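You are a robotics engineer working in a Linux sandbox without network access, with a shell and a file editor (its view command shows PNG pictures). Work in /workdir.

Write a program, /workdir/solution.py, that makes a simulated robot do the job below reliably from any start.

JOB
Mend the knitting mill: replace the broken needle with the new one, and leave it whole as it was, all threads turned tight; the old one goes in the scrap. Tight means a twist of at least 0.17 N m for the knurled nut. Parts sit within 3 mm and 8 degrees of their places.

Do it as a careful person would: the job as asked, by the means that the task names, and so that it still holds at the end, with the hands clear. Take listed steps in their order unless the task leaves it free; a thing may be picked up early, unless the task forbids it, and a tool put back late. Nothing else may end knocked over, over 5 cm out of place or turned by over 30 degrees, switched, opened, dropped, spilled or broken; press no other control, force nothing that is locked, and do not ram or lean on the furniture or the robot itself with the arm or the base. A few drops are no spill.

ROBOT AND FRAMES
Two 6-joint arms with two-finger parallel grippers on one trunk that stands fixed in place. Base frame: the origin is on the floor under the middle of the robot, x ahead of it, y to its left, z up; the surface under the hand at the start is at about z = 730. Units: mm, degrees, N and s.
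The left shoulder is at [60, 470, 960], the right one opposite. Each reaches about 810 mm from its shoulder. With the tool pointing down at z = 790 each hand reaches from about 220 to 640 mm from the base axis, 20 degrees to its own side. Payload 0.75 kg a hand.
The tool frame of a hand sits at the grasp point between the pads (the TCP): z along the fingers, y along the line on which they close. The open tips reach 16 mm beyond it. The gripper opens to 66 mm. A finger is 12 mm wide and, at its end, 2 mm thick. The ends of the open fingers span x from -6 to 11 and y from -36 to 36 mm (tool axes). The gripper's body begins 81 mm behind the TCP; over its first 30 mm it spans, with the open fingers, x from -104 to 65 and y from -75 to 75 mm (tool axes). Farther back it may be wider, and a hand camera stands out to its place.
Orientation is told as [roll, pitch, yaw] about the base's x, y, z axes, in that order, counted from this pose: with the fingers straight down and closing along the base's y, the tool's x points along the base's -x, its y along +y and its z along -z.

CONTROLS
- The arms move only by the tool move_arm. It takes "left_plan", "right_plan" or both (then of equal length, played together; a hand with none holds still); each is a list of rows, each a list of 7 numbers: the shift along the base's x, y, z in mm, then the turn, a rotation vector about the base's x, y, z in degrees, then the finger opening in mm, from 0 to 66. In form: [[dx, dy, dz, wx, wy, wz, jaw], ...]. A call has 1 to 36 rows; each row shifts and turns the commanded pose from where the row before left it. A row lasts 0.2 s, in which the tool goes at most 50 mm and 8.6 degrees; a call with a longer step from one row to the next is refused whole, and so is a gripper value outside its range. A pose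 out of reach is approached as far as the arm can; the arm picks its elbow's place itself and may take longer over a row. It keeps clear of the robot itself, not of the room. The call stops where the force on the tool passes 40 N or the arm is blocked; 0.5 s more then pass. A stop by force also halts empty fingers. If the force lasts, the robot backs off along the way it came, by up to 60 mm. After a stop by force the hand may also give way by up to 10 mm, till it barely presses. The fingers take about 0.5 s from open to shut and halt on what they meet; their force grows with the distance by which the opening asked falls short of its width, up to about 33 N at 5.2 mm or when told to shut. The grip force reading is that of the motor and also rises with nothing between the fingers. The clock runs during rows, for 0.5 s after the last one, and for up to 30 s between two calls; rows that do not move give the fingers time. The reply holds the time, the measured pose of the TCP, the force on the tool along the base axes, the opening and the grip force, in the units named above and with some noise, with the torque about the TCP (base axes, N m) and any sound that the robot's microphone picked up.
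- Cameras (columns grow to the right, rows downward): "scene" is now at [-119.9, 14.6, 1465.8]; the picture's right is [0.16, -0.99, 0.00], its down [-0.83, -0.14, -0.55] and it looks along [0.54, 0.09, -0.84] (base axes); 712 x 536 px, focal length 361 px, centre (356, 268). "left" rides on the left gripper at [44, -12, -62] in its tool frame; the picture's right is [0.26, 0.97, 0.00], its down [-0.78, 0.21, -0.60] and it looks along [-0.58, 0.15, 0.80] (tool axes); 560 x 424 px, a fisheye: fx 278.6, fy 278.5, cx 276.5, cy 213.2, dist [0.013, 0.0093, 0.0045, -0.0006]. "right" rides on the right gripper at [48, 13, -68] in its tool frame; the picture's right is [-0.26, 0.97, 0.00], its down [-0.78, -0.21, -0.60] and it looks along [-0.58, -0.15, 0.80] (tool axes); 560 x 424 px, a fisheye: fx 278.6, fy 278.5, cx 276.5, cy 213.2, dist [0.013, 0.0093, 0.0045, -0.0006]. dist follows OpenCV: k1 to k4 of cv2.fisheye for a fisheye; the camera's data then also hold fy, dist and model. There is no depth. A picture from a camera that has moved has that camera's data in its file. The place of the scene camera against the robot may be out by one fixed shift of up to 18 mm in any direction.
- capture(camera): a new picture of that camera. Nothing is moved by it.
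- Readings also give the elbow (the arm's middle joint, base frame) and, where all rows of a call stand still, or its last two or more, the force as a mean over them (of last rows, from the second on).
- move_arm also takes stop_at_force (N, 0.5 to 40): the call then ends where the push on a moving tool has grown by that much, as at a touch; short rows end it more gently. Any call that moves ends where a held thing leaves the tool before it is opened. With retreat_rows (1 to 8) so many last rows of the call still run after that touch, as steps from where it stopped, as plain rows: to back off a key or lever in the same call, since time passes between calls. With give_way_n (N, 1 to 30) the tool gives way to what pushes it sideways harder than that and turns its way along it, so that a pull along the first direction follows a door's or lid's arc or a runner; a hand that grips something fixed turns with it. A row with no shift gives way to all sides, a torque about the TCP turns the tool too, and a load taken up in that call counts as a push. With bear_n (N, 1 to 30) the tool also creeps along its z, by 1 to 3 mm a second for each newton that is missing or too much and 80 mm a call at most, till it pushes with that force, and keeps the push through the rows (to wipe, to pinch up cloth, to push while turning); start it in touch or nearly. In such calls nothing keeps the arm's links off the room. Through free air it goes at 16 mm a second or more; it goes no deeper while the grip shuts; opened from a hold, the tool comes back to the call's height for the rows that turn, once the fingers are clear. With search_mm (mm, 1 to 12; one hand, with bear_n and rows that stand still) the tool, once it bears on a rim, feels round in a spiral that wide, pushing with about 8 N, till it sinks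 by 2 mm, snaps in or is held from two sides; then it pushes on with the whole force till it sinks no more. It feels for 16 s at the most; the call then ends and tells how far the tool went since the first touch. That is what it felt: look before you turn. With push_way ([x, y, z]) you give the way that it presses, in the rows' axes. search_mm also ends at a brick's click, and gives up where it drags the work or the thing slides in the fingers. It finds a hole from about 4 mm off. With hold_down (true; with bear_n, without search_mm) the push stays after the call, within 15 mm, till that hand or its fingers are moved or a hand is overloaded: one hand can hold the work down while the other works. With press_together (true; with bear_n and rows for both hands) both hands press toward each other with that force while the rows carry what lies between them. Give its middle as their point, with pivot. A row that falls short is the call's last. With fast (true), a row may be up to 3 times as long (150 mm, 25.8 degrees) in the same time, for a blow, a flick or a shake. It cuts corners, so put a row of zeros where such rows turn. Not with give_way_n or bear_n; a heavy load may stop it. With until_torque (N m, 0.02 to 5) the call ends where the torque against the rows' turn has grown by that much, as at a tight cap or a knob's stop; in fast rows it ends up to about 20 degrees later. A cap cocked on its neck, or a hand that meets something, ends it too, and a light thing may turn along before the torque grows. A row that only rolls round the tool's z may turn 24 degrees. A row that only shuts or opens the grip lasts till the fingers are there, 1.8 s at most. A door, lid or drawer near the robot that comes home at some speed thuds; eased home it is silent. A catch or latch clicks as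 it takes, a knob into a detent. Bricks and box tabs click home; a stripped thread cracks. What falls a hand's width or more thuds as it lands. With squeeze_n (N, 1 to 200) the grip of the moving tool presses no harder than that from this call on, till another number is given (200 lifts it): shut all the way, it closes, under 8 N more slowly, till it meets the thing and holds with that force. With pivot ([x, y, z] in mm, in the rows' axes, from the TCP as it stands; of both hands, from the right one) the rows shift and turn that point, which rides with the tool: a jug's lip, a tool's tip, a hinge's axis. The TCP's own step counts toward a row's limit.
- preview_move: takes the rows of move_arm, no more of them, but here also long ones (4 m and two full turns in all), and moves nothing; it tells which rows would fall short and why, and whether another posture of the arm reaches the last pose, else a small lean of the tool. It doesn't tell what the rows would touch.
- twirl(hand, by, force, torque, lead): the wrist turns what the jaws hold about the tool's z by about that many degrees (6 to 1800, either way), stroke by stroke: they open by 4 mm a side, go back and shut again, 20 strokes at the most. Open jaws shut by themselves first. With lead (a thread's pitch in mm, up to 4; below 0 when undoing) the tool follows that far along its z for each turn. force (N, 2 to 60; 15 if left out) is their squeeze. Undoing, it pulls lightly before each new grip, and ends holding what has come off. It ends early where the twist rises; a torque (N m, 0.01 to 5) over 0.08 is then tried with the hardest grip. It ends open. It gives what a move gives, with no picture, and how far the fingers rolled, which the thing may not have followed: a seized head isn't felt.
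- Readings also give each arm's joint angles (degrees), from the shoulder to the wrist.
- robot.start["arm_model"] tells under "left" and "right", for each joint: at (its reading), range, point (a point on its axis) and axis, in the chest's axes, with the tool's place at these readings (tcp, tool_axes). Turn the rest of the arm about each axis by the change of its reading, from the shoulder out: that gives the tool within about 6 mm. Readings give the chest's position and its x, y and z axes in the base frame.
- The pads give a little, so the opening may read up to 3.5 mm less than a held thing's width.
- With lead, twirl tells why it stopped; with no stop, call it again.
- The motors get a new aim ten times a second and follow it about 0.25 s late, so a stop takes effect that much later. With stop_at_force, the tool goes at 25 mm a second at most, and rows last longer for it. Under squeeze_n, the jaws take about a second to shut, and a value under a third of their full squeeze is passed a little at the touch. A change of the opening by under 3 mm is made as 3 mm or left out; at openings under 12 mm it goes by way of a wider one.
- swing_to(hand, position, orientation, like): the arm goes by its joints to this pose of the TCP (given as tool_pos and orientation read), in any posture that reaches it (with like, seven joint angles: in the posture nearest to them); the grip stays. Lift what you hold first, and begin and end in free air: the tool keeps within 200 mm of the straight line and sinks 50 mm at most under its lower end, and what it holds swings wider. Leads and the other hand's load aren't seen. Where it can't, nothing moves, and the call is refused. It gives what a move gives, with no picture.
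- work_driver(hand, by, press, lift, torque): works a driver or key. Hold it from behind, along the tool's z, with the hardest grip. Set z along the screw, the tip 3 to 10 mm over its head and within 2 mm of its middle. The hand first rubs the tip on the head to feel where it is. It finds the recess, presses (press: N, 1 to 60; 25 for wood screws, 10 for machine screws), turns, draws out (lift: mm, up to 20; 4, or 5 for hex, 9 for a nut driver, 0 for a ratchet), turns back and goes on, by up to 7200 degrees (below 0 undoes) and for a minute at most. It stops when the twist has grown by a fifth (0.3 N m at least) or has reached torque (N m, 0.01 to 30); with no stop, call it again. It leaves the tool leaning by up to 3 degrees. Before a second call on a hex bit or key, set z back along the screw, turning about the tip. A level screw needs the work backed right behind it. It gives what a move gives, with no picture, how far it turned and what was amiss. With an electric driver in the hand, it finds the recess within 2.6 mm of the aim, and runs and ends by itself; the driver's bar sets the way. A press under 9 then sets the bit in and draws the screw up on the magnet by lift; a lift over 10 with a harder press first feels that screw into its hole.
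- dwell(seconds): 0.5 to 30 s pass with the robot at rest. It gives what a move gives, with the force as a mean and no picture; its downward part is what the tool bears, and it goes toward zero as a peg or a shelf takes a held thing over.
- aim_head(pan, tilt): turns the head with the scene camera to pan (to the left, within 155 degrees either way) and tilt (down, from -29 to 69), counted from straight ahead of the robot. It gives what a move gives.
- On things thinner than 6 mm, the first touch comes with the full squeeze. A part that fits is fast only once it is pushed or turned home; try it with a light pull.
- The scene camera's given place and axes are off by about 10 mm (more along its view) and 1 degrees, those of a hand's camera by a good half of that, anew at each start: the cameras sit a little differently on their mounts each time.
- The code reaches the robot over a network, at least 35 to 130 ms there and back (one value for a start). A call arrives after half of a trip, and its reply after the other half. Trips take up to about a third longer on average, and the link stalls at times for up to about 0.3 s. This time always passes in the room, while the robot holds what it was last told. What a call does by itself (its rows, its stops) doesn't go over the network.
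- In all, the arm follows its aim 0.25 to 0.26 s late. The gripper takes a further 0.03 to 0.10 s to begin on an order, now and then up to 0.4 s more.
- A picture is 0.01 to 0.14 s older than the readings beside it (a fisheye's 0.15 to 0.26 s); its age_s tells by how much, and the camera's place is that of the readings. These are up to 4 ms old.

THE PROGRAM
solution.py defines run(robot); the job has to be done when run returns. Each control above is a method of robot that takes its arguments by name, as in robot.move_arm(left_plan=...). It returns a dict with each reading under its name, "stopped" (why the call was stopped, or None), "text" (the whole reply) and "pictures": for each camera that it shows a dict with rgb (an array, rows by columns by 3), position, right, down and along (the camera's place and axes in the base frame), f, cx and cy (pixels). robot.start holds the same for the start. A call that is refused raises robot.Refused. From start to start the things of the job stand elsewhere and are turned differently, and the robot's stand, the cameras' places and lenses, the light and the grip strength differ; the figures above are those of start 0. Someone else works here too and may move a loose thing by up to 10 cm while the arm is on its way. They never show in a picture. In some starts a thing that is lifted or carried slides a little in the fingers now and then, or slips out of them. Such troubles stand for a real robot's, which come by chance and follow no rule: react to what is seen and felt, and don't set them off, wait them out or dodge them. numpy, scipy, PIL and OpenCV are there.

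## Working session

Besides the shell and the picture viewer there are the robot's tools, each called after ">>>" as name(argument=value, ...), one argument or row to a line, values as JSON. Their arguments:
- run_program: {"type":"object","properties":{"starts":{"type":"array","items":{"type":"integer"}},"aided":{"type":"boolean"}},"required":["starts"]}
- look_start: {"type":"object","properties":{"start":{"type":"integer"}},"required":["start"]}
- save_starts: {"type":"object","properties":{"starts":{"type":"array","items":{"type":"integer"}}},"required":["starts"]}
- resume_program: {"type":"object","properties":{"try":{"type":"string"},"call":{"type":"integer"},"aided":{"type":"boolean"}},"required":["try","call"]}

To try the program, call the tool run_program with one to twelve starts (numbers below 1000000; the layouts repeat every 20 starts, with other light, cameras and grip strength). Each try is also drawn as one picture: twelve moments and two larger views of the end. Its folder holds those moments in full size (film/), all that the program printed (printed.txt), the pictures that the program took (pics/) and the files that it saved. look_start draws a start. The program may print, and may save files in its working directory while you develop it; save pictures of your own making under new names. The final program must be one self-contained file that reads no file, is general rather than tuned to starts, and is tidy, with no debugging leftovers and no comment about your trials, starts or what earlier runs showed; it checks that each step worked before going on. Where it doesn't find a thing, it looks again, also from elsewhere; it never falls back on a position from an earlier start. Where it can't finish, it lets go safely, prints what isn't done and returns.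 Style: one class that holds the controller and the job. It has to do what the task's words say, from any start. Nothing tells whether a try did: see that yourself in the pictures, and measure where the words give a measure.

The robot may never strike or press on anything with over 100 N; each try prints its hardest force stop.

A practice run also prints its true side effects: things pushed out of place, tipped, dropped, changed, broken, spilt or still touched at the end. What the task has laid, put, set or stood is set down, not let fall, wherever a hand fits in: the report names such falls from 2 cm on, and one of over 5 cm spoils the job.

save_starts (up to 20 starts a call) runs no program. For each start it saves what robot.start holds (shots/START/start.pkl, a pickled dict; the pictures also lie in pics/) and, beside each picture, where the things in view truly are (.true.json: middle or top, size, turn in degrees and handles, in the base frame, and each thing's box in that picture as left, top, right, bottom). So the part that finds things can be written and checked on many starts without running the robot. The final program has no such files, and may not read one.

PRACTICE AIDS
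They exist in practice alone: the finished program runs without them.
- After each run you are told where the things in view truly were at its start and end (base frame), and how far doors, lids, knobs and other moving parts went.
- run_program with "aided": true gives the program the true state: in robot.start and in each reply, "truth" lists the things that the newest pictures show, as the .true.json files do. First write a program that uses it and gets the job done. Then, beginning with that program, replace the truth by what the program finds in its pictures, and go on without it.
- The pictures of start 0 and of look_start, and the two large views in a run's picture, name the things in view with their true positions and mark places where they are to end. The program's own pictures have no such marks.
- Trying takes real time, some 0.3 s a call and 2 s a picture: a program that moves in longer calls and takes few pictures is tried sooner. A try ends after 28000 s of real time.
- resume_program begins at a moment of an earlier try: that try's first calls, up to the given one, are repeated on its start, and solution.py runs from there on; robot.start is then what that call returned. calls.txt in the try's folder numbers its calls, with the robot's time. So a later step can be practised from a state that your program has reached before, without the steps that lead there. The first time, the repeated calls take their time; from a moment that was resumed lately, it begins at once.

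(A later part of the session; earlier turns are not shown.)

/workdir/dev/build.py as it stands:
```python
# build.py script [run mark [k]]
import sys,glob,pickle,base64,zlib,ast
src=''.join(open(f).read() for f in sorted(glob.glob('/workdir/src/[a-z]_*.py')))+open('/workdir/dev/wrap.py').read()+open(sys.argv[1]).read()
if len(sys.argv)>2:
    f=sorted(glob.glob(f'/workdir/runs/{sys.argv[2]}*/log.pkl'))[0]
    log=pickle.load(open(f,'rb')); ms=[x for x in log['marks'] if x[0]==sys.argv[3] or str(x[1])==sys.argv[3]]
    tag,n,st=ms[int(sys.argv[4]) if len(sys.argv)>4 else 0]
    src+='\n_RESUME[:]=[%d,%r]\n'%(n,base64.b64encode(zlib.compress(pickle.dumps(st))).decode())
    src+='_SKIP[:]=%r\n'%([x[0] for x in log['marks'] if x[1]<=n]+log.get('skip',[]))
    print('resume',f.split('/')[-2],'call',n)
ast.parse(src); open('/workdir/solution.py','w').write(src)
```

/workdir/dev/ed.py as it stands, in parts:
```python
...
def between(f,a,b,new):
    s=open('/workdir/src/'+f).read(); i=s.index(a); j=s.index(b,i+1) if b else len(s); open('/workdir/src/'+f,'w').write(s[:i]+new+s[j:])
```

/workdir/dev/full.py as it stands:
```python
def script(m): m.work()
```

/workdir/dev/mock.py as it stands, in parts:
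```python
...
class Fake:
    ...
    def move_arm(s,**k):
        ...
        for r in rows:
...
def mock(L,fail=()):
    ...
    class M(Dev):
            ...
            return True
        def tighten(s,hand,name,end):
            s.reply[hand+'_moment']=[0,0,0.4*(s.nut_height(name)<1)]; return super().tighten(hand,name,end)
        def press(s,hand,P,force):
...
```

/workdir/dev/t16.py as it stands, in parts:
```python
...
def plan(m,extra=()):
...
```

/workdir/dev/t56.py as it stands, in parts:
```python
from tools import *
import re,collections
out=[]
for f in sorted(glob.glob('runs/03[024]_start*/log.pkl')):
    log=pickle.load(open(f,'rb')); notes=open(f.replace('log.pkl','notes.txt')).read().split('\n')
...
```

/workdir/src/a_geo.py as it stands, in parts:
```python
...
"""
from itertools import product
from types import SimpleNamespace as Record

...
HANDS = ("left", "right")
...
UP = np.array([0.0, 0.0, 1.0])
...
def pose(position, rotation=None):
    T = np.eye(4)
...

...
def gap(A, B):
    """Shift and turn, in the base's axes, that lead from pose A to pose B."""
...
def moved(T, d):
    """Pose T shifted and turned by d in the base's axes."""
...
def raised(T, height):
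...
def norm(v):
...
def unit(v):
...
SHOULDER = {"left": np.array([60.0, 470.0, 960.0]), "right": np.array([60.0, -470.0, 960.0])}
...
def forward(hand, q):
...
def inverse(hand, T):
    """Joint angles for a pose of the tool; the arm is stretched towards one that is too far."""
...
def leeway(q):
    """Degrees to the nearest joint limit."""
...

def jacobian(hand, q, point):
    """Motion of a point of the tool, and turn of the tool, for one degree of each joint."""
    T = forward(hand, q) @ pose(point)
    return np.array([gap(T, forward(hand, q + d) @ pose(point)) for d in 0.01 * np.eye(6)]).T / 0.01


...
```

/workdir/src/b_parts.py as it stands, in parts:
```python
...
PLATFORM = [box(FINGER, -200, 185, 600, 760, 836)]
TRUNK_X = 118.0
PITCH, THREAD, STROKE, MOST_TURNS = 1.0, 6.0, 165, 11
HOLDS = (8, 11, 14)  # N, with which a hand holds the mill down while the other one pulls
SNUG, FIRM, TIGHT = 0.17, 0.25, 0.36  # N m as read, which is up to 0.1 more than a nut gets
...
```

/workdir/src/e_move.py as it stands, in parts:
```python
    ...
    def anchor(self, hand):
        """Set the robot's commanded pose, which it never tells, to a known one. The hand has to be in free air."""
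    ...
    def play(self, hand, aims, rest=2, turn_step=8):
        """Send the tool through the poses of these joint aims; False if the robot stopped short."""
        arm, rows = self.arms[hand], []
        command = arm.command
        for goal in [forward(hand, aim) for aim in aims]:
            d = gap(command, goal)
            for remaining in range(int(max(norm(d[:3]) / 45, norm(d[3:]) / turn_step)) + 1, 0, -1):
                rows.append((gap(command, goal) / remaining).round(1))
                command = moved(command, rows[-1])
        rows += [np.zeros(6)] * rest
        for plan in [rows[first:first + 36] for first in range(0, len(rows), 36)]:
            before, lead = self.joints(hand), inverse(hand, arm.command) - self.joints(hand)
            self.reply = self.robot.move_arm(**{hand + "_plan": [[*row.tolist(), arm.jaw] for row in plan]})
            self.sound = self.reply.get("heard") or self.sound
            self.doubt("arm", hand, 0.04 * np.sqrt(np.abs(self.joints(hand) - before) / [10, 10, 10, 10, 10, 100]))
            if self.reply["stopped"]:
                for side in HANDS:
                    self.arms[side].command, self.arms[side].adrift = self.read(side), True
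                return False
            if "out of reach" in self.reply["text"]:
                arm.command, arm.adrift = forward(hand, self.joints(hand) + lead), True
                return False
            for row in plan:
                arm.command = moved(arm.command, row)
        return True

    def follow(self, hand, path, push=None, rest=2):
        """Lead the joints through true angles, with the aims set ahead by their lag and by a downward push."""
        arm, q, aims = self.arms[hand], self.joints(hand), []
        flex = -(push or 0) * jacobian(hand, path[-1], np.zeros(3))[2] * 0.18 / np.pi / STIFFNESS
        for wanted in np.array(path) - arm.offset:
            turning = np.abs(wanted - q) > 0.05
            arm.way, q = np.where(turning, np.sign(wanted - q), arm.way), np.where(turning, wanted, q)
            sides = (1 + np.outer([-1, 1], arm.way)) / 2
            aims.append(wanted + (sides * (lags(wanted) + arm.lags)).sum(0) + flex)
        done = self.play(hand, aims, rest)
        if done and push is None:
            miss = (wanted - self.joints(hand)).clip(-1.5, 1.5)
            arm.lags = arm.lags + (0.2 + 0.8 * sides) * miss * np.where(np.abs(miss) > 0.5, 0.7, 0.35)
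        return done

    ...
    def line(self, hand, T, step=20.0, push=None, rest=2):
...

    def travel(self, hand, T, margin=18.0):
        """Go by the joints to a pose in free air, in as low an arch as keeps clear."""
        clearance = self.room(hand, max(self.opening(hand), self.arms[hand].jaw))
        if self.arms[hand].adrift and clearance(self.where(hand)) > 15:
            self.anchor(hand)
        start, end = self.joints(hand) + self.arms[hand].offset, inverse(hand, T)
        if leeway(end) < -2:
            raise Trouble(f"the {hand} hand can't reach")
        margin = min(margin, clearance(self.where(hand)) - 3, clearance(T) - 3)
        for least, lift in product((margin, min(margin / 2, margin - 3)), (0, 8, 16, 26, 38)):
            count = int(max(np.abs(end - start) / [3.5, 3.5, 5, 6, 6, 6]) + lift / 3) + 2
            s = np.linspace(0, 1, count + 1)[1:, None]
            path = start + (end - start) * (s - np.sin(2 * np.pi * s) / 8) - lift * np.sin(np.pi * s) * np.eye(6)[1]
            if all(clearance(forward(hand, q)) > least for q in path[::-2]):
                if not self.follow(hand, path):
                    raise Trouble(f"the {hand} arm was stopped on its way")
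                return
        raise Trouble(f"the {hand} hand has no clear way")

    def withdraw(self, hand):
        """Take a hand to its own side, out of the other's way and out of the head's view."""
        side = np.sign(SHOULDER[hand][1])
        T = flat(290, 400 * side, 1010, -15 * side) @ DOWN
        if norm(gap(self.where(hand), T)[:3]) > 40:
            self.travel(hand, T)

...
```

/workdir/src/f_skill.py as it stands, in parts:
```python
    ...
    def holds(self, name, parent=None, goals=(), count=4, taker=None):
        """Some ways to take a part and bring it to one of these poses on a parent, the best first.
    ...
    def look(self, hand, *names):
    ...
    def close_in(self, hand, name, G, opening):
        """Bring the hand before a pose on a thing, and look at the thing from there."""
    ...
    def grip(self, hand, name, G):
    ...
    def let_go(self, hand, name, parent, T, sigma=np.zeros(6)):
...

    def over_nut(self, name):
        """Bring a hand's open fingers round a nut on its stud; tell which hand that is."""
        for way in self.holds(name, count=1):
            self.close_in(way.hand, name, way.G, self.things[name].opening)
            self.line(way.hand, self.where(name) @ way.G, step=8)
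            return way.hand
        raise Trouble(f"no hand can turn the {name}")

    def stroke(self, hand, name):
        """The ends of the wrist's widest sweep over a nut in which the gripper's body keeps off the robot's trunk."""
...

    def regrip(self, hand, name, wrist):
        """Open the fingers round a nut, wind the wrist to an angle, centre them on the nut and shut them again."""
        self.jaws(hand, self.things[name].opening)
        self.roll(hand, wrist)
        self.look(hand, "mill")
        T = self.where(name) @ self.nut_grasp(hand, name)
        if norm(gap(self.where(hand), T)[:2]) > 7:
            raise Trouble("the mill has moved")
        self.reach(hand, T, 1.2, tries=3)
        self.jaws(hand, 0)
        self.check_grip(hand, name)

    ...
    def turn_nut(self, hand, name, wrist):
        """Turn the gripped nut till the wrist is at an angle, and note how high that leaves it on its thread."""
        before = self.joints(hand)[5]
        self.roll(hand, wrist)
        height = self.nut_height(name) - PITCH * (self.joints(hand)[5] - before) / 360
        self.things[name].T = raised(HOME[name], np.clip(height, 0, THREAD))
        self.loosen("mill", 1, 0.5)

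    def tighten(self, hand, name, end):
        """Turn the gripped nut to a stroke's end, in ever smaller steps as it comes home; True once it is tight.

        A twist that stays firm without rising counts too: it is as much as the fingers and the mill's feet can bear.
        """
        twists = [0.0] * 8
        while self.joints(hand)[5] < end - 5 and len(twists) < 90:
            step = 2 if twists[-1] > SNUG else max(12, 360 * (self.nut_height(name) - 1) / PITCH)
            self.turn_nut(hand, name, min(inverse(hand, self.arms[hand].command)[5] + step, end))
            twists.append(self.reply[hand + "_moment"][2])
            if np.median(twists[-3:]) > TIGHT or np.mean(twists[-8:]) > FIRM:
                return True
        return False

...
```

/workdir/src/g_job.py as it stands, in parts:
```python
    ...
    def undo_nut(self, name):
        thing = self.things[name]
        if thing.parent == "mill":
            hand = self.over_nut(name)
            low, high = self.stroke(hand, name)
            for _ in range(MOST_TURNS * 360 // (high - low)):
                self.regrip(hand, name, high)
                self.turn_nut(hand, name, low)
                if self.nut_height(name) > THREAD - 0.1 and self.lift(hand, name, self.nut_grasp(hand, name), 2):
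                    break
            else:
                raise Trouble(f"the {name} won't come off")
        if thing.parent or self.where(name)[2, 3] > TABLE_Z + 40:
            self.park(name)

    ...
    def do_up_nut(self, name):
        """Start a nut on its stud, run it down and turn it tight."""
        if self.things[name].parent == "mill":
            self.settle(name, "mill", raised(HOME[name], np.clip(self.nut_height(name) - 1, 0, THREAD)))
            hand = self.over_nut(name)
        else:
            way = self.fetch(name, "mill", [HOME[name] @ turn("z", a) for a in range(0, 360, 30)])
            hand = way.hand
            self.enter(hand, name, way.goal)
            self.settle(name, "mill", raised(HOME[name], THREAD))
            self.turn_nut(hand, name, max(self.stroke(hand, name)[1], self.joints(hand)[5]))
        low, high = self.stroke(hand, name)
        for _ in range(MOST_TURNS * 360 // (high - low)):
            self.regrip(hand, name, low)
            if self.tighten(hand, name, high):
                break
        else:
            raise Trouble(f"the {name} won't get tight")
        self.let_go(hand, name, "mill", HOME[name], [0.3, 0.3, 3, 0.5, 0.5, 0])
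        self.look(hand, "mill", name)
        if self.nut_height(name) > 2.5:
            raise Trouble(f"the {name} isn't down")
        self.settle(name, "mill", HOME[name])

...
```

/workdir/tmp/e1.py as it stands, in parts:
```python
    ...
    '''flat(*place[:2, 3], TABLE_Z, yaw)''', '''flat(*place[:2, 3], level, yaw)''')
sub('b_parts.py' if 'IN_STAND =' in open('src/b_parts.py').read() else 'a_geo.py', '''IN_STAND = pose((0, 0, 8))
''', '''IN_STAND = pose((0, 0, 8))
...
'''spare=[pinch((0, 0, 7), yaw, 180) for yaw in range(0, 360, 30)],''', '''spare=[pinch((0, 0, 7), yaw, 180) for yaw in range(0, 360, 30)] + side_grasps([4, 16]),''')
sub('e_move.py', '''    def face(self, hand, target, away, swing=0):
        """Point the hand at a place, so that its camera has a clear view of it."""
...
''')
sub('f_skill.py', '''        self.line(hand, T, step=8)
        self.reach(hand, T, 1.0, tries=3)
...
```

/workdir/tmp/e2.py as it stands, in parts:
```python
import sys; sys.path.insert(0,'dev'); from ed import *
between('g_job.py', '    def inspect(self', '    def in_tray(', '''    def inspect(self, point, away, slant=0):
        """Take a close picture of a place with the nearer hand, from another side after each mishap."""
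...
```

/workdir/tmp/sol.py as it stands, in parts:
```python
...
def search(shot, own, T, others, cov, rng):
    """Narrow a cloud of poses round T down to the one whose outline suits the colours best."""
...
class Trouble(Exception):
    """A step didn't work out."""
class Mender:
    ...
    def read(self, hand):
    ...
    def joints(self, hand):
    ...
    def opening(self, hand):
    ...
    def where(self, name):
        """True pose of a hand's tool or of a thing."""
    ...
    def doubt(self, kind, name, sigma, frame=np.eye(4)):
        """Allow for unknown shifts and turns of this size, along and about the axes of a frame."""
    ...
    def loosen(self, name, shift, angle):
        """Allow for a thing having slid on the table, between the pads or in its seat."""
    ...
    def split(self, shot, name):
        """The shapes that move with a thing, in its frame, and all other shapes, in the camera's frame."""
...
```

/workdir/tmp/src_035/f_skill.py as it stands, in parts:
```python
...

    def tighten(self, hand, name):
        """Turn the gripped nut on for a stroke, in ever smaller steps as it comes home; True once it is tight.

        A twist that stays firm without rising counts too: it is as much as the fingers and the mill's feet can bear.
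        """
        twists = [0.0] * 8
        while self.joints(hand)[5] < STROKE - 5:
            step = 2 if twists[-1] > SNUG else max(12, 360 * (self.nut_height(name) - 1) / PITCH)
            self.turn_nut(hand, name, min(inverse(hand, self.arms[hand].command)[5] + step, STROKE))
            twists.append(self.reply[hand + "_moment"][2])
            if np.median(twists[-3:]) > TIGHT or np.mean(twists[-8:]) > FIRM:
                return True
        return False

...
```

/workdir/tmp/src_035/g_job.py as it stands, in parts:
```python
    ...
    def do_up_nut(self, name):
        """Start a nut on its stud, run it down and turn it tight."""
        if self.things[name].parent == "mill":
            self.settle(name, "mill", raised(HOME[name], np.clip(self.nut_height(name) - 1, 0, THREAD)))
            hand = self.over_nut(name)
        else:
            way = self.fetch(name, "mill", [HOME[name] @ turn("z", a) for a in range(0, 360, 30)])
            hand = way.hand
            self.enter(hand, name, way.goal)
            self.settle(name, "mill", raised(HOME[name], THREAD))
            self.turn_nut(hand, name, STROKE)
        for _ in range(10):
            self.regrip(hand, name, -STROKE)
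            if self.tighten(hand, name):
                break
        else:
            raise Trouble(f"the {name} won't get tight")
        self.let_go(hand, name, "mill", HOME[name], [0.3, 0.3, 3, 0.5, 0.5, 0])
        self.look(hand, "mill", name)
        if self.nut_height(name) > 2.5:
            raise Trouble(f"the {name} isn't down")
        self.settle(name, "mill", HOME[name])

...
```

```bash
cd /workdir && cat > /tmp/e.py <<'E'
import sys; sys.path.insert(0,'dev'); from ed import *
sub('a_geo.py','from itertools import product\n','import re\nfrom itertools import product\n',
'''def jacobian(hand, q, point):''','''def arch(start, end, lift, fineness=1):
    """Joint angles on a smooth way, in the middle of which the shoulder is raised by the lift."""
    count = int(max(np.abs(end - start) / [3.5, 3.5, 5, 6, 6, 6]) + lift / 3) + 2
    s = np.linspace(0, 1, fineness * count + 1)[:, None]
    return start + (end - start) * (s - np.sin(2 * np.pi * s) / 8) - lift * np.sin(np.pi * s) * np.eye(6)[1]


def keeps_clear(clearance, poses, margin, slack):
    """Whether a way keeps a margin. Near its ends, what these have less the slack will do."""
    gone = np.cumsum([0] + [norm(gap(A, B) * [1, 1, 1, 2.5, 2.5, 2.5]) for A, B in zip(poses, poses[1:])])
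    gained = gone * margin / 100
    needed = np.minimum(clearance(poses[0]) + gained, clearance(poses[-1]) + gained[-1] - gained) - slack
    free = 0
    for T, at, least in zip(poses, gone, needed.clip(max=margin)):
        if at >= free:
            room = clearance(T)
            if room < least:
                return False
            free = at + max(room - margin / 2, 4)
    return True


def jacobian(hand, q, point):''')
between('e_move.py','''            before, lead =''','''    def follow(''','''            before = self.joints(hand)
            self.reply = self.robot.move_arm(**{hand + "_plan": [[*row.tolist(), arm.jaw] for row in plan]})
            self.sound = self.reply.get("heard") or self.sound
            self.doubt("arm", hand, 0.04 * np.sqrt(np.abs(self.joints(hand) - before) / [10, 10, 10, 10, 10, 100]))
            short = re.search(r"row (\\d+): .*?short by ([\\d.]+) mm and ([\\d.]+) degrees", self.reply["text"])
            if short:
                *plan, row = plan[:int(short[1])]
                missing = (float(short[2]) + float(short[3])) / max(norm(row[:3]) + norm(row[3:]), 0.1)
                plan, arm.adrift = [*plan, row * max(1 - missing, 0)], True
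            for row in plan:
                arm.command = moved(arm.command, row)
            if self.reply["stopped"]:
                for side in HANDS:
                    self.arms[side].command, self.arms[side].adrift = self.read(side), True
            if short or self.reply["stopped"]:
                return False
        return True

''')
between('e_move.py','''    def travel(''','''    def withdraw(''','''    def travel(self, hand, T):
        """Go by the joints to a pose in free air, in as low an arch as keeps clear."""
        clearance = self.room(hand, max(self.opening(hand), self.arms[hand].jaw))
        if self.arms[hand].adrift and clearance(self.where(hand)) > 15:
            self.anchor(hand)
        start, end = self.joints(hand) + self.arms[hand].offset, inverse(hand, T)
        if leeway(end) < -2:
            raise Trouble(f"the {hand} hand can't reach")
        for (margin, slack), lift in product(((28, 3), (16, 4), (8, 5), (2, 7)), (0, 8, 16, 26, 38)):
            if keeps_clear(clearance, [forward(hand, q) for q in arch(start, end, lift, 6)], margin, slack):
                if not self.follow(hand, arch(start, end, lift)[1:]):
                    raise Trouble(f"the {hand} arm was stopped on its way")
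                return
        raise Trouble(f"the {hand} hand has no clear way")

''')
between('f_skill.py','''    def over_nut(''','''    def regrip(''','''    def slide_out(self, name):
        """Slide the mill a little away from the robot's platform by a nut, so that the fingers can turn round that."""
        ways = [way for way in self.holds(name, count=12) if abs((self.where(name) @ way.G)[1, 1]) > 0.85]
        for way in ways[:1]:
            self.grip(way.hand, name, way.G)
            shift = pose((NEAREST_NUT + 10 - self.where(name)[0, 3], 0, 0))
            self.line(way.hand, shift @ self.where(way.hand), step=3)
            self.things["mill"].T = shift @ self.where("mill")
            self.loosen("mill", 6, 5)
            self.let_go(way.hand, name, "mill", self.things[name].T)
            self.look(way.hand, "mill")

    def over_nut(self, name):
        """Bring a hand's open fingers round a nut on its stud; tell which hand that is."""
        if self.where(name)[0, 3] < NEAREST_NUT:
            self.slide_out(name)
        for way in self.holds(name, count=1):
            self.close_in(way.hand, name, way.G, self.things[name].opening)
            self.line(way.hand, self.where(name) @ way.G, step=8)
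            return way.hand
        raise Trouble(f"no hand can turn the {name}")

''')
sub('f_skill.py','def tighten(self, hand, name, end):','def tighten(self, hand, name):','[5] < end - 5 and','[5] < STROKE - 5 and','[5] + step, end))','[5] + step, STROKE))',
"Turn the gripped nut to a stroke's end, in","Turn the gripped nut on for a stroke, in")
sub('g_job.py','''            low, high = self.stroke(hand, name)
            for _ in range(MOST_TURNS * 360 // (high - low)):
                self.regrip(hand, name, high)
                self.turn_nut(hand, name, low)
''','''            for _ in range(MOST_STROKES):
                self.regrip(hand, name, STROKE)
                self.turn_nut(hand, name, -STROKE)
''','''            self.turn_nut(hand, name, max(self.stroke(hand, name)[1], self.joints(hand)[5]))
        low, high = self.stroke(hand, name)
        for _ in range(MOST_TURNS * 360 // (high - low)):
            self.regrip(hand, name, low)
            if self.tighten(hand, name, high):
''','''            self.turn_nut(hand, name, STROKE)
        for _ in range(MOST_STROKES):
            self.regrip(hand, name, -STROKE)
            if self.tighten(hand, name):
''')
sub('b_parts.py','''TRUNK_X = 118.0
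PITCH, THREAD, STROKE, MOST_TURNS = 1.0, 6.0, 165, 11
''','''NEAREST_NUT = 228.0
PITCH, THREAD, STROKE, MOST_STROKES = 1.0, 6.0, 165, 12
''')
E
python /tmp/e.py; python dev/unused.py; sed -i 's/def tighten(s,hand,name,end):/def tighten(s,hand,name):/; s/super().tighten(hand,name,end)/super().tighten(hand,name)/' dev/mock.py
cat > dev/t64.py <<'E'
import sys; sys.path.insert(0,'dev')
import mock, tools, sol, numpy as np, collections, io, contextlib
orig=sol.keeps_clear; st=collections.Counter(); low=[]
def kc(cl,poses,margin,slack):
    r=orig(cl,poses,margin,slack)
    if r:
        f=sys._getframe(1); who=f.f_back.f_code.co_name; st[margin,f.f_locals['lift']]+=1
        if margin<28: low.append((L,who,f.f_back.f_locals.get('name'),margin,f.f_locals['lift'],round(cl(poses[0])),round(min(cl(T) for T in poses[::2])),round(cl(poses[-1]))))
    return r
sol.keeps_clear=kc
for L in eval(sys.argv[1]):
    o=io.StringIO()
    with contextlib.redirect_stdout(o): mock.mock(L)
    print(L,[l for l in o.getvalue().split('\n') if l and not l.startswith('ring goal')])
print(sorted(st.items())); print(*low,sep='\n')
E
(python dev/t64.py "range(10)" > tmp/o1 2>&1 &) ; sleep 2; python dev/t64.py "range(10,20)" > tmp/o2 2>&1; sleep 10; cat tmp/o1 tmp/o2 | cut -c1-200
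```

```text
unused def run
unused def __init__
undefined set()
0 ['The mill is mended.', 'layout 0 calls 400 cpu 15']
1 ['The mill is mended.', 'layout 1 calls 370 cpu 14']
2 ['The mill is mended.', 'layout 2 calls 382 cpu 14']
3 ['The mill is mended.', 'layout 3 calls 405 cpu 14']
4 ['The mill is mended.', 'layout 4 calls 399 cpu 15']
5 ['The mill is mended.', 'layout 5 calls 400 cpu 15']
6 ['The mill is mended.', 'layout 6 calls 368 cpu 13']
7 ['The mill is mended.', 'layout 7 calls 369 cpu 13']
8 ['The mill is mended.', 'layout 8 calls 370 cpu 14']
9 ['The mill is mended.', 'layout 9 calls 371 cpu 14']
[((2, 0), 1), ((2, 8), 1), ((8, 0), 1), ((8, 8), 12), ((8, 16), 7), ((16, 0), 5), ((16, 8), 5), ((16, 16), 2), ((16, 26), 2), ((28, 0), 250), ((28, 8), 100), ((28, 16), 18), ((28, 26), 4), ((28, 38), 
(0, 'withdraw', None, 16, 0, 3, 3, 60)
(0, 'scrap_needle', 'old needle', 8, 16, 16, 14, 27)
(0, 'enter', 'new needle', 8, 8, 30, 10, 14)
(0, 'close_in', 'left nut', 16, 0, 20, 15, 15)
(1, 'withdraw', None, 16, 0, 5, 5, 60)
(1, 'scrap_needle', 'old needle', 8, 16, 16, 11, 26)
(1, 'enter', 'new needle', 8, 8, 29, 9, 14)
(2, 'scrap_needle', 'old needle', 8, 8, 15, 11, 26)
(2, 'enter', 'new needle', 8, 8, 30, 11, 14)
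(3, 'scrap_needle', 'old needle', 8, 8, 17, 8, 26)
(3, 'enter', 'new needle', 8, 8, 23, 9, 14)
(4, 'scrap_needle', 'old needle', 8, 8, 16, 8, 26)
(4, 'enter', 'new needle', 2, 8, 26, 7, 14)
(4, 'close_in', 'left nut', 16, 8, 20, 19, 19)
(4, 'enter', 'left nut', 16, 8, 16, 16, 16)
(4, 'close_in', 'right nut', 16, 8, 25, 14, 14)
(5, 'withdraw', None, 16, 0, 3, 3, 60)
(5, 'park', 'ring', 16, 26, 11, 11, 24)
(5, 'scrap_needle', 'old needle', 8, 16, 16, 12, 26)
(5, 'enter', 'new needle', 8, 8, 30, 7, 14)
(5, 'enter', 'ring', 16, 16, 24, 12, 12)
(6, 'withdraw', None, 16, 0, 6, 6, 60)
(6, 'scrap_needle', 'old needle', 8, 16, 16, 15, 26)
(6, 'enter', 'new needle', 8, 8, 21, 11, 14)
(7, 'close_in', 'guide', 8, 0, 60, 14, 17)
(7, 'withdraw', None, 2, 0, 6, 4, 60)
(7, 'scrap_needle', 'old needle', 8, 16, 16, 15, 27)
(7, 'enter', 'new needle', 8, 8, 29, 11, 14)
(8, 'park', 'left nut', 16, 8, 29, 22, 22)
(8, 'park', 'ring', 16, 8, 10, 10, 23)
(8, 'scrap_needle', 'old needle', 8, 16, 16, 14, 26)
(8, 'enter', 'new needle', 8, 8, 29, 13, 14)
(9, 'park', 'ring', 16, 26, 10, 10, 25)
(9, 'scrap_needle', 'old needle', 8, 16, 15, 15, 27)
(9, 'enter', 'new needle', 8, 8, 29, 13, 14)
(9, 'enter', 'ring', 16, 16, 31, 12, 12)
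10 ['The mill is mended.', 'layout 10 calls 370 cpu 14']
11 ['The mill is mended.', 'layout 11 calls 370 cpu 15']
12 ['The mill is mended.', 'layout 12 calls 369 cpu 15']
13 ['The mill is mended.', 'layout 13 calls 400 cpu 14']
14 ['The mill is mended.', 'layout 14 calls 369 cpu 13']
15 ['The mill is mended.', 'layout 15 calls 370 cpu 13']
16 ['The mill is mended.', 'layout 16 calls 370 cpu 15']
17 ['The mill is mended.', 'layout 17 calls 409 cpu 15']
18 ['The mill is mended.', 'layout 18 calls 433 cpu 16']
19 ['turn_guide_aside: the right hand has no clear way', 'The mill is mended.', 'layout 19 calls 405 cpu 21']
[((2, 8), 1), ((2, 16), 1), ((8, 0), 1), ((8, 8), 10), ((8, 16), 12), ((8, 26), 1), ((8, 38), 1), ((16, 0), 1), ((16, 8), 1), ((16, 16), 1), ((16, 38), 3), ((28, 0), 257), ((28, 8), 103), ((28, 16), 1
(10, 'withdraw', None, 16, 0, 3, 3, 60)
(10, 'scrap_needle', 'old needle', 8, 16, 16, 12, 27)
(10, 'enter', 'new needle', 8, 8, 16, 8, 14)
(11, 'park', 'ring', 8, 8, 10, -11, -11)
(11, 'scrap_needle', 'old needle', 8, 16, 16, 13, 26)
(11, 'enter', 'new needle', 8, 8, 30, 12, 14)
(11, 'enter', 'ring', 8, 8, -10, -10, 12)
(12, 'park', 'ring', 8, 16, 10, -8, -8)
(12, 'scrap_needle', 'old needle', 8, 16, 16, 12, 27)
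(12, 'enter', 'new needle', 8, 8, 29, 9, 14)
(12, 'enter', 'ring', 8, 16, -6, -6, 12)
(13, 'scrap_needle', 'old needle', 8, 16, 16, 12, 26)
(13, 'enter', 'new needle', 8, 8, 29, 8, 14)
(14, 'scrap_needle', 'old needle', 8, 16, 16, 11, 27)
(14, 'enter', 'new needle', 8, 8, 21, 13, 14)
(15, 'scrap_needle', 'old needle', 8, 16, 16, 12, 26)
(15, 'enter', 'new needle', 8, 16, 29, 9, 14)
(16, 'withdraw', None, 8, 0, 7, 7, 60)
(16, 'scrap_needle', 'old needle', 8, 16, 15, 15, 27)
(16, 'enter', 'new needle', 8, 8, 16, 10, 14)
(17, 'hand_over', 'old needle', 2, 16, 16, 3, 60)
(17, 'enter', 'new needle', 2, 8, 14, 3, 14)
(17, 'enter', 'right nut', 16, 16, 25, 16, 16)
(18, 'park', 'ring', 16, 38, 10, 10, 25)
(18, 'scrap_needle', 'old needle', 8, 16, 16, 13, 27)
(18, 'enter', 'new needle', 8, 8, 28, 13, 14)
(18, 'enter', 'ring', 16, 38, 31, 12, 12)
(19, 'park', 'ring', 8, 38, 10, 8, 24)
(19, 'scrap_needle', 'old needle', 8, 16, 16, 10, 27)
(19, 'enter', 'new needle', 8, 8, 60, 12, 14)
(19, 'enter', 'ring', 8, 26, 25, 11, 12)
(19, 'close_in', 'right nut', 16, 8, 23, 15, 15)
(19, 'enter', 'right nut', 16, 38, 12, 12, 16)
```

```bash
cd /workdir && cat > /tmp/e.py <<'E'
import sys; sys.path.insert(0,'dev'); from ed import *
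sub('a_geo.py','''def keeps_clear(''','''def climb(hand, T, clearance):
    """Joint angles that lead straight up from a pose, for as far as that gives the hand more room."""
    path, rooms = [inverse(hand, T)], [clearance(T)]
    while rooms[-1] < 34 and len(path) < 10:
        T = raised(T, 15)
        q, room = inverse(hand, T), clearance(T)
        if leeway(q) < 2 or room < min(rooms[0], 12) - 3:
            break
        path.append(q)
        rooms.append(room)
    return path[:np.argmax(rooms - np.arange(len(rooms))) + 1]


def keeps_clear(''')
between('e_move.py','''    def travel(''','''    def withdraw(''','''    def travel(self, hand, T):
        """Go to a pose in free air: up, across by the joints in as low an arch as keeps clear, and down."""
        clearance = self.room(hand, max(self.opening(hand), self.arms[hand].jaw))
        if self.arms[hand].adrift and clearance(self.where(hand)) > 15:
            self.anchor(hand)
        if leeway(inverse(hand, T)) < -2:
            raise Trouble(f"the {hand} hand can't reach")
        up, down = climb(hand, self.where(hand), clearance), climb(hand, T, clearance)[::-1]
        for (margin, slack), lift in product(((28, 3), (16, 4), (8, 5), (2, 7)), (0, 8, 16, 26, 38)):
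            if keeps_clear(clearance, [forward(hand, q) for q in arch(up[-1], down[0], lift, 6)], margin, slack):
                if not self.follow(hand, [*up[1:], *arch(up[-1], down[0], lift)[1:], *down[1:]]):
                    raise Trouble(f"the {hand} arm was stopped on its way")
                return
        raise Trouble(f"the {hand} hand has no clear way")

''')
E
python /tmp/e.py; python dev/unused.py
(python dev/t64.py "range(10)" > tmp/o1 2>&1 &) ; sleep 2; python dev/t64.py "range(10,20)" > tmp/o2 2>&1; sleep 10; cat tmp/o1 tmp/o2 | grep -v "\['The mill" | cut -c1-250
```

```text
unused def run
unused def __init__
undefined set()
[((2, 16), 1), ((8, 0), 4), ((16, 0), 4), ((16, 8), 1), ((16, 16), 2), ((28, 0), 305), ((28, 8), 85), ((28, 16), 4), ((28, 26), 4)]
(0, 'withdraw', None, 8, 0, 22, 14, 60)
(1, 'withdraw', None, 8, 0, 22, 12, 60)
(2, 'withdraw', None, 16, 0, 24, 23, 60)
(4, 'withdraw', None, 16, 0, 21, 21, 60)
(5, 'withdraw', None, 8, 0, 18, 10, 60)
(5, 'park', 'ring', 16, 16, 38, 21, 37)
(5, 'enter', 'ring', 16, 16, 35, 20, 42)
(6, 'withdraw', None, 8, 0, 18, 9, 60)
(7, 'withdraw', None, 2, 16, 20, 3, 60)
(8, 'withdraw', None, 16, 0, 23, 15, 60)
(9, 'withdraw', None, 16, 0, 13, 13, 60)
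(9, 'enter', 'ring', 16, 8, 35, 20, 42)
19 ['turn_guide_aside: the right hand has no clear way', 'The mill is mended.', 'layout 19 calls 406 cpu 15']
[((8, 0), 1), ((16, 0), 2), ((16, 16), 2), ((16, 26), 3), ((28, 0), 317), ((28, 8), 82), ((28, 16), 7)]
(10, 'withdraw', None, 8, 0, 19, 10, 60)
(11, 'withdraw', None, 16, 0, 25, 21, 60)
(12, 'withdraw', None, 16, 0, 23, 21, 60)
(16, 'withdraw', None, 16, 26, 35, 18, 60)
(18, 'park', 'ring', 16, 26, 38, 18, 38)
(18, 'enter', 'ring', 16, 26, 38, 20, 42)
(19, 'park', 'ring', 16, 16, 38, 22, 37)
(19, 'enter', 'ring', 16, 16, 35, 19, 42)
```

```bash
cd /workdir && cat > /tmp/e.py <<'E'
import sys; sys.path.insert(0,'dev'); from ed import *
between('a_geo.py','''def climb(''','''def keeps_clear(''','''def way_out(hand, T, clearance):
    """Joint angles that lead straight up, back or aside from a pose, for as far as that gives the hand more room."""
    first = clearance(T)
    ways = [(first, [inverse(hand, T)])]
    for direction in (UP, -T[:3, 2], unit(SHOULDER[hand] - T[:3, 3])):
        path = ways[0][1]
        while max(merit for merit, _ in ways) < 32 and len(path) < 12:
            P = pose(12 * len(path) * direction) @ T
            path, room = [*path, inverse(hand, P)], clearance(P)
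            if leeway(path[-1]) < 2 or room < min(first, 14) - 2:
                break
            ways.append((room - 0.6 * len(path), path))
    return max(ways, key=lambda way: way[0])[1]


''')
sub('e_move.py','''        up, down = climb(hand, self.where(hand), clearance), climb(hand, T, clearance)[::-1]
''','''        (*out, start), (*into, end) = way_out(hand, self.where(hand), clearance), way_out(hand, T, clearance)
''','arch(up[-1], down[0], lift, 6)','arch(start, end, lift, 6)','[*up[1:], *arch(up[-1], down[0], lift)[1:], *down[1:]]','[*out, *arch(start, end, lift), *into[::-1]][1:]',
'up, across by the joints in as low an arch as keeps clear, and down.','out into the open, across in as low an arch as keeps clear, and in again.')
E
python /tmp/e.py; python dev/unused.py
(python dev/t64.py "range(10)" > tmp/o1 2>&1 &) ; sleep 2; python dev/t64.py "range(10,20)" > tmp/o2 2>&1; sleep 10; cat tmp/o1 tmp/o2 | grep -v "\['The mill" | cut -c1-250
```

```text
unused def run
unused def __init__
undefined set()
[((8, 0), 1), ((16, 8), 2), ((16, 16), 2), ((16, 26), 1), ((28, 0), 300), ((28, 8), 96), ((28, 16), 4), ((28, 26), 4)]
(5, 'park', 'ring', 16, 16, 44, 20, 35)
(5, 'enter', 'ring', 16, 16, 35, 20, 36)
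(7, 'close_in', 'guide', 8, 0, 60, 14, 17)
(7, 'withdraw', None, 16, 26, 34, 18, 60)
(9, 'park', 'ring', 16, 8, 44, 21, 35)
(9, 'enter', 'ring', 16, 8, 34, 19, 36)
[((16, 0), 1), ((16, 16), 1), ((16, 26), 2), ((28, 0), 302), ((28, 8), 92), ((28, 16), 14), ((28, 26), 1)]
(18, 'park', 'ring', 16, 26, 44, 18, 37)
(18, 'enter', 'ring', 16, 26, 38, 20, 36)
(19, 'withdraw', None, 16, 0, 38, 23, 60)
(19, 'enter', 'ring', 16, 16, 40, 22, 36)
```

```bash
cd /workdir && awk 'length>120 {print FILENAME":"FNR}' src/*.py; python dev/build.py dev/full.py; rm -rf runs/036_*/pics
```

```text
(no output)
```

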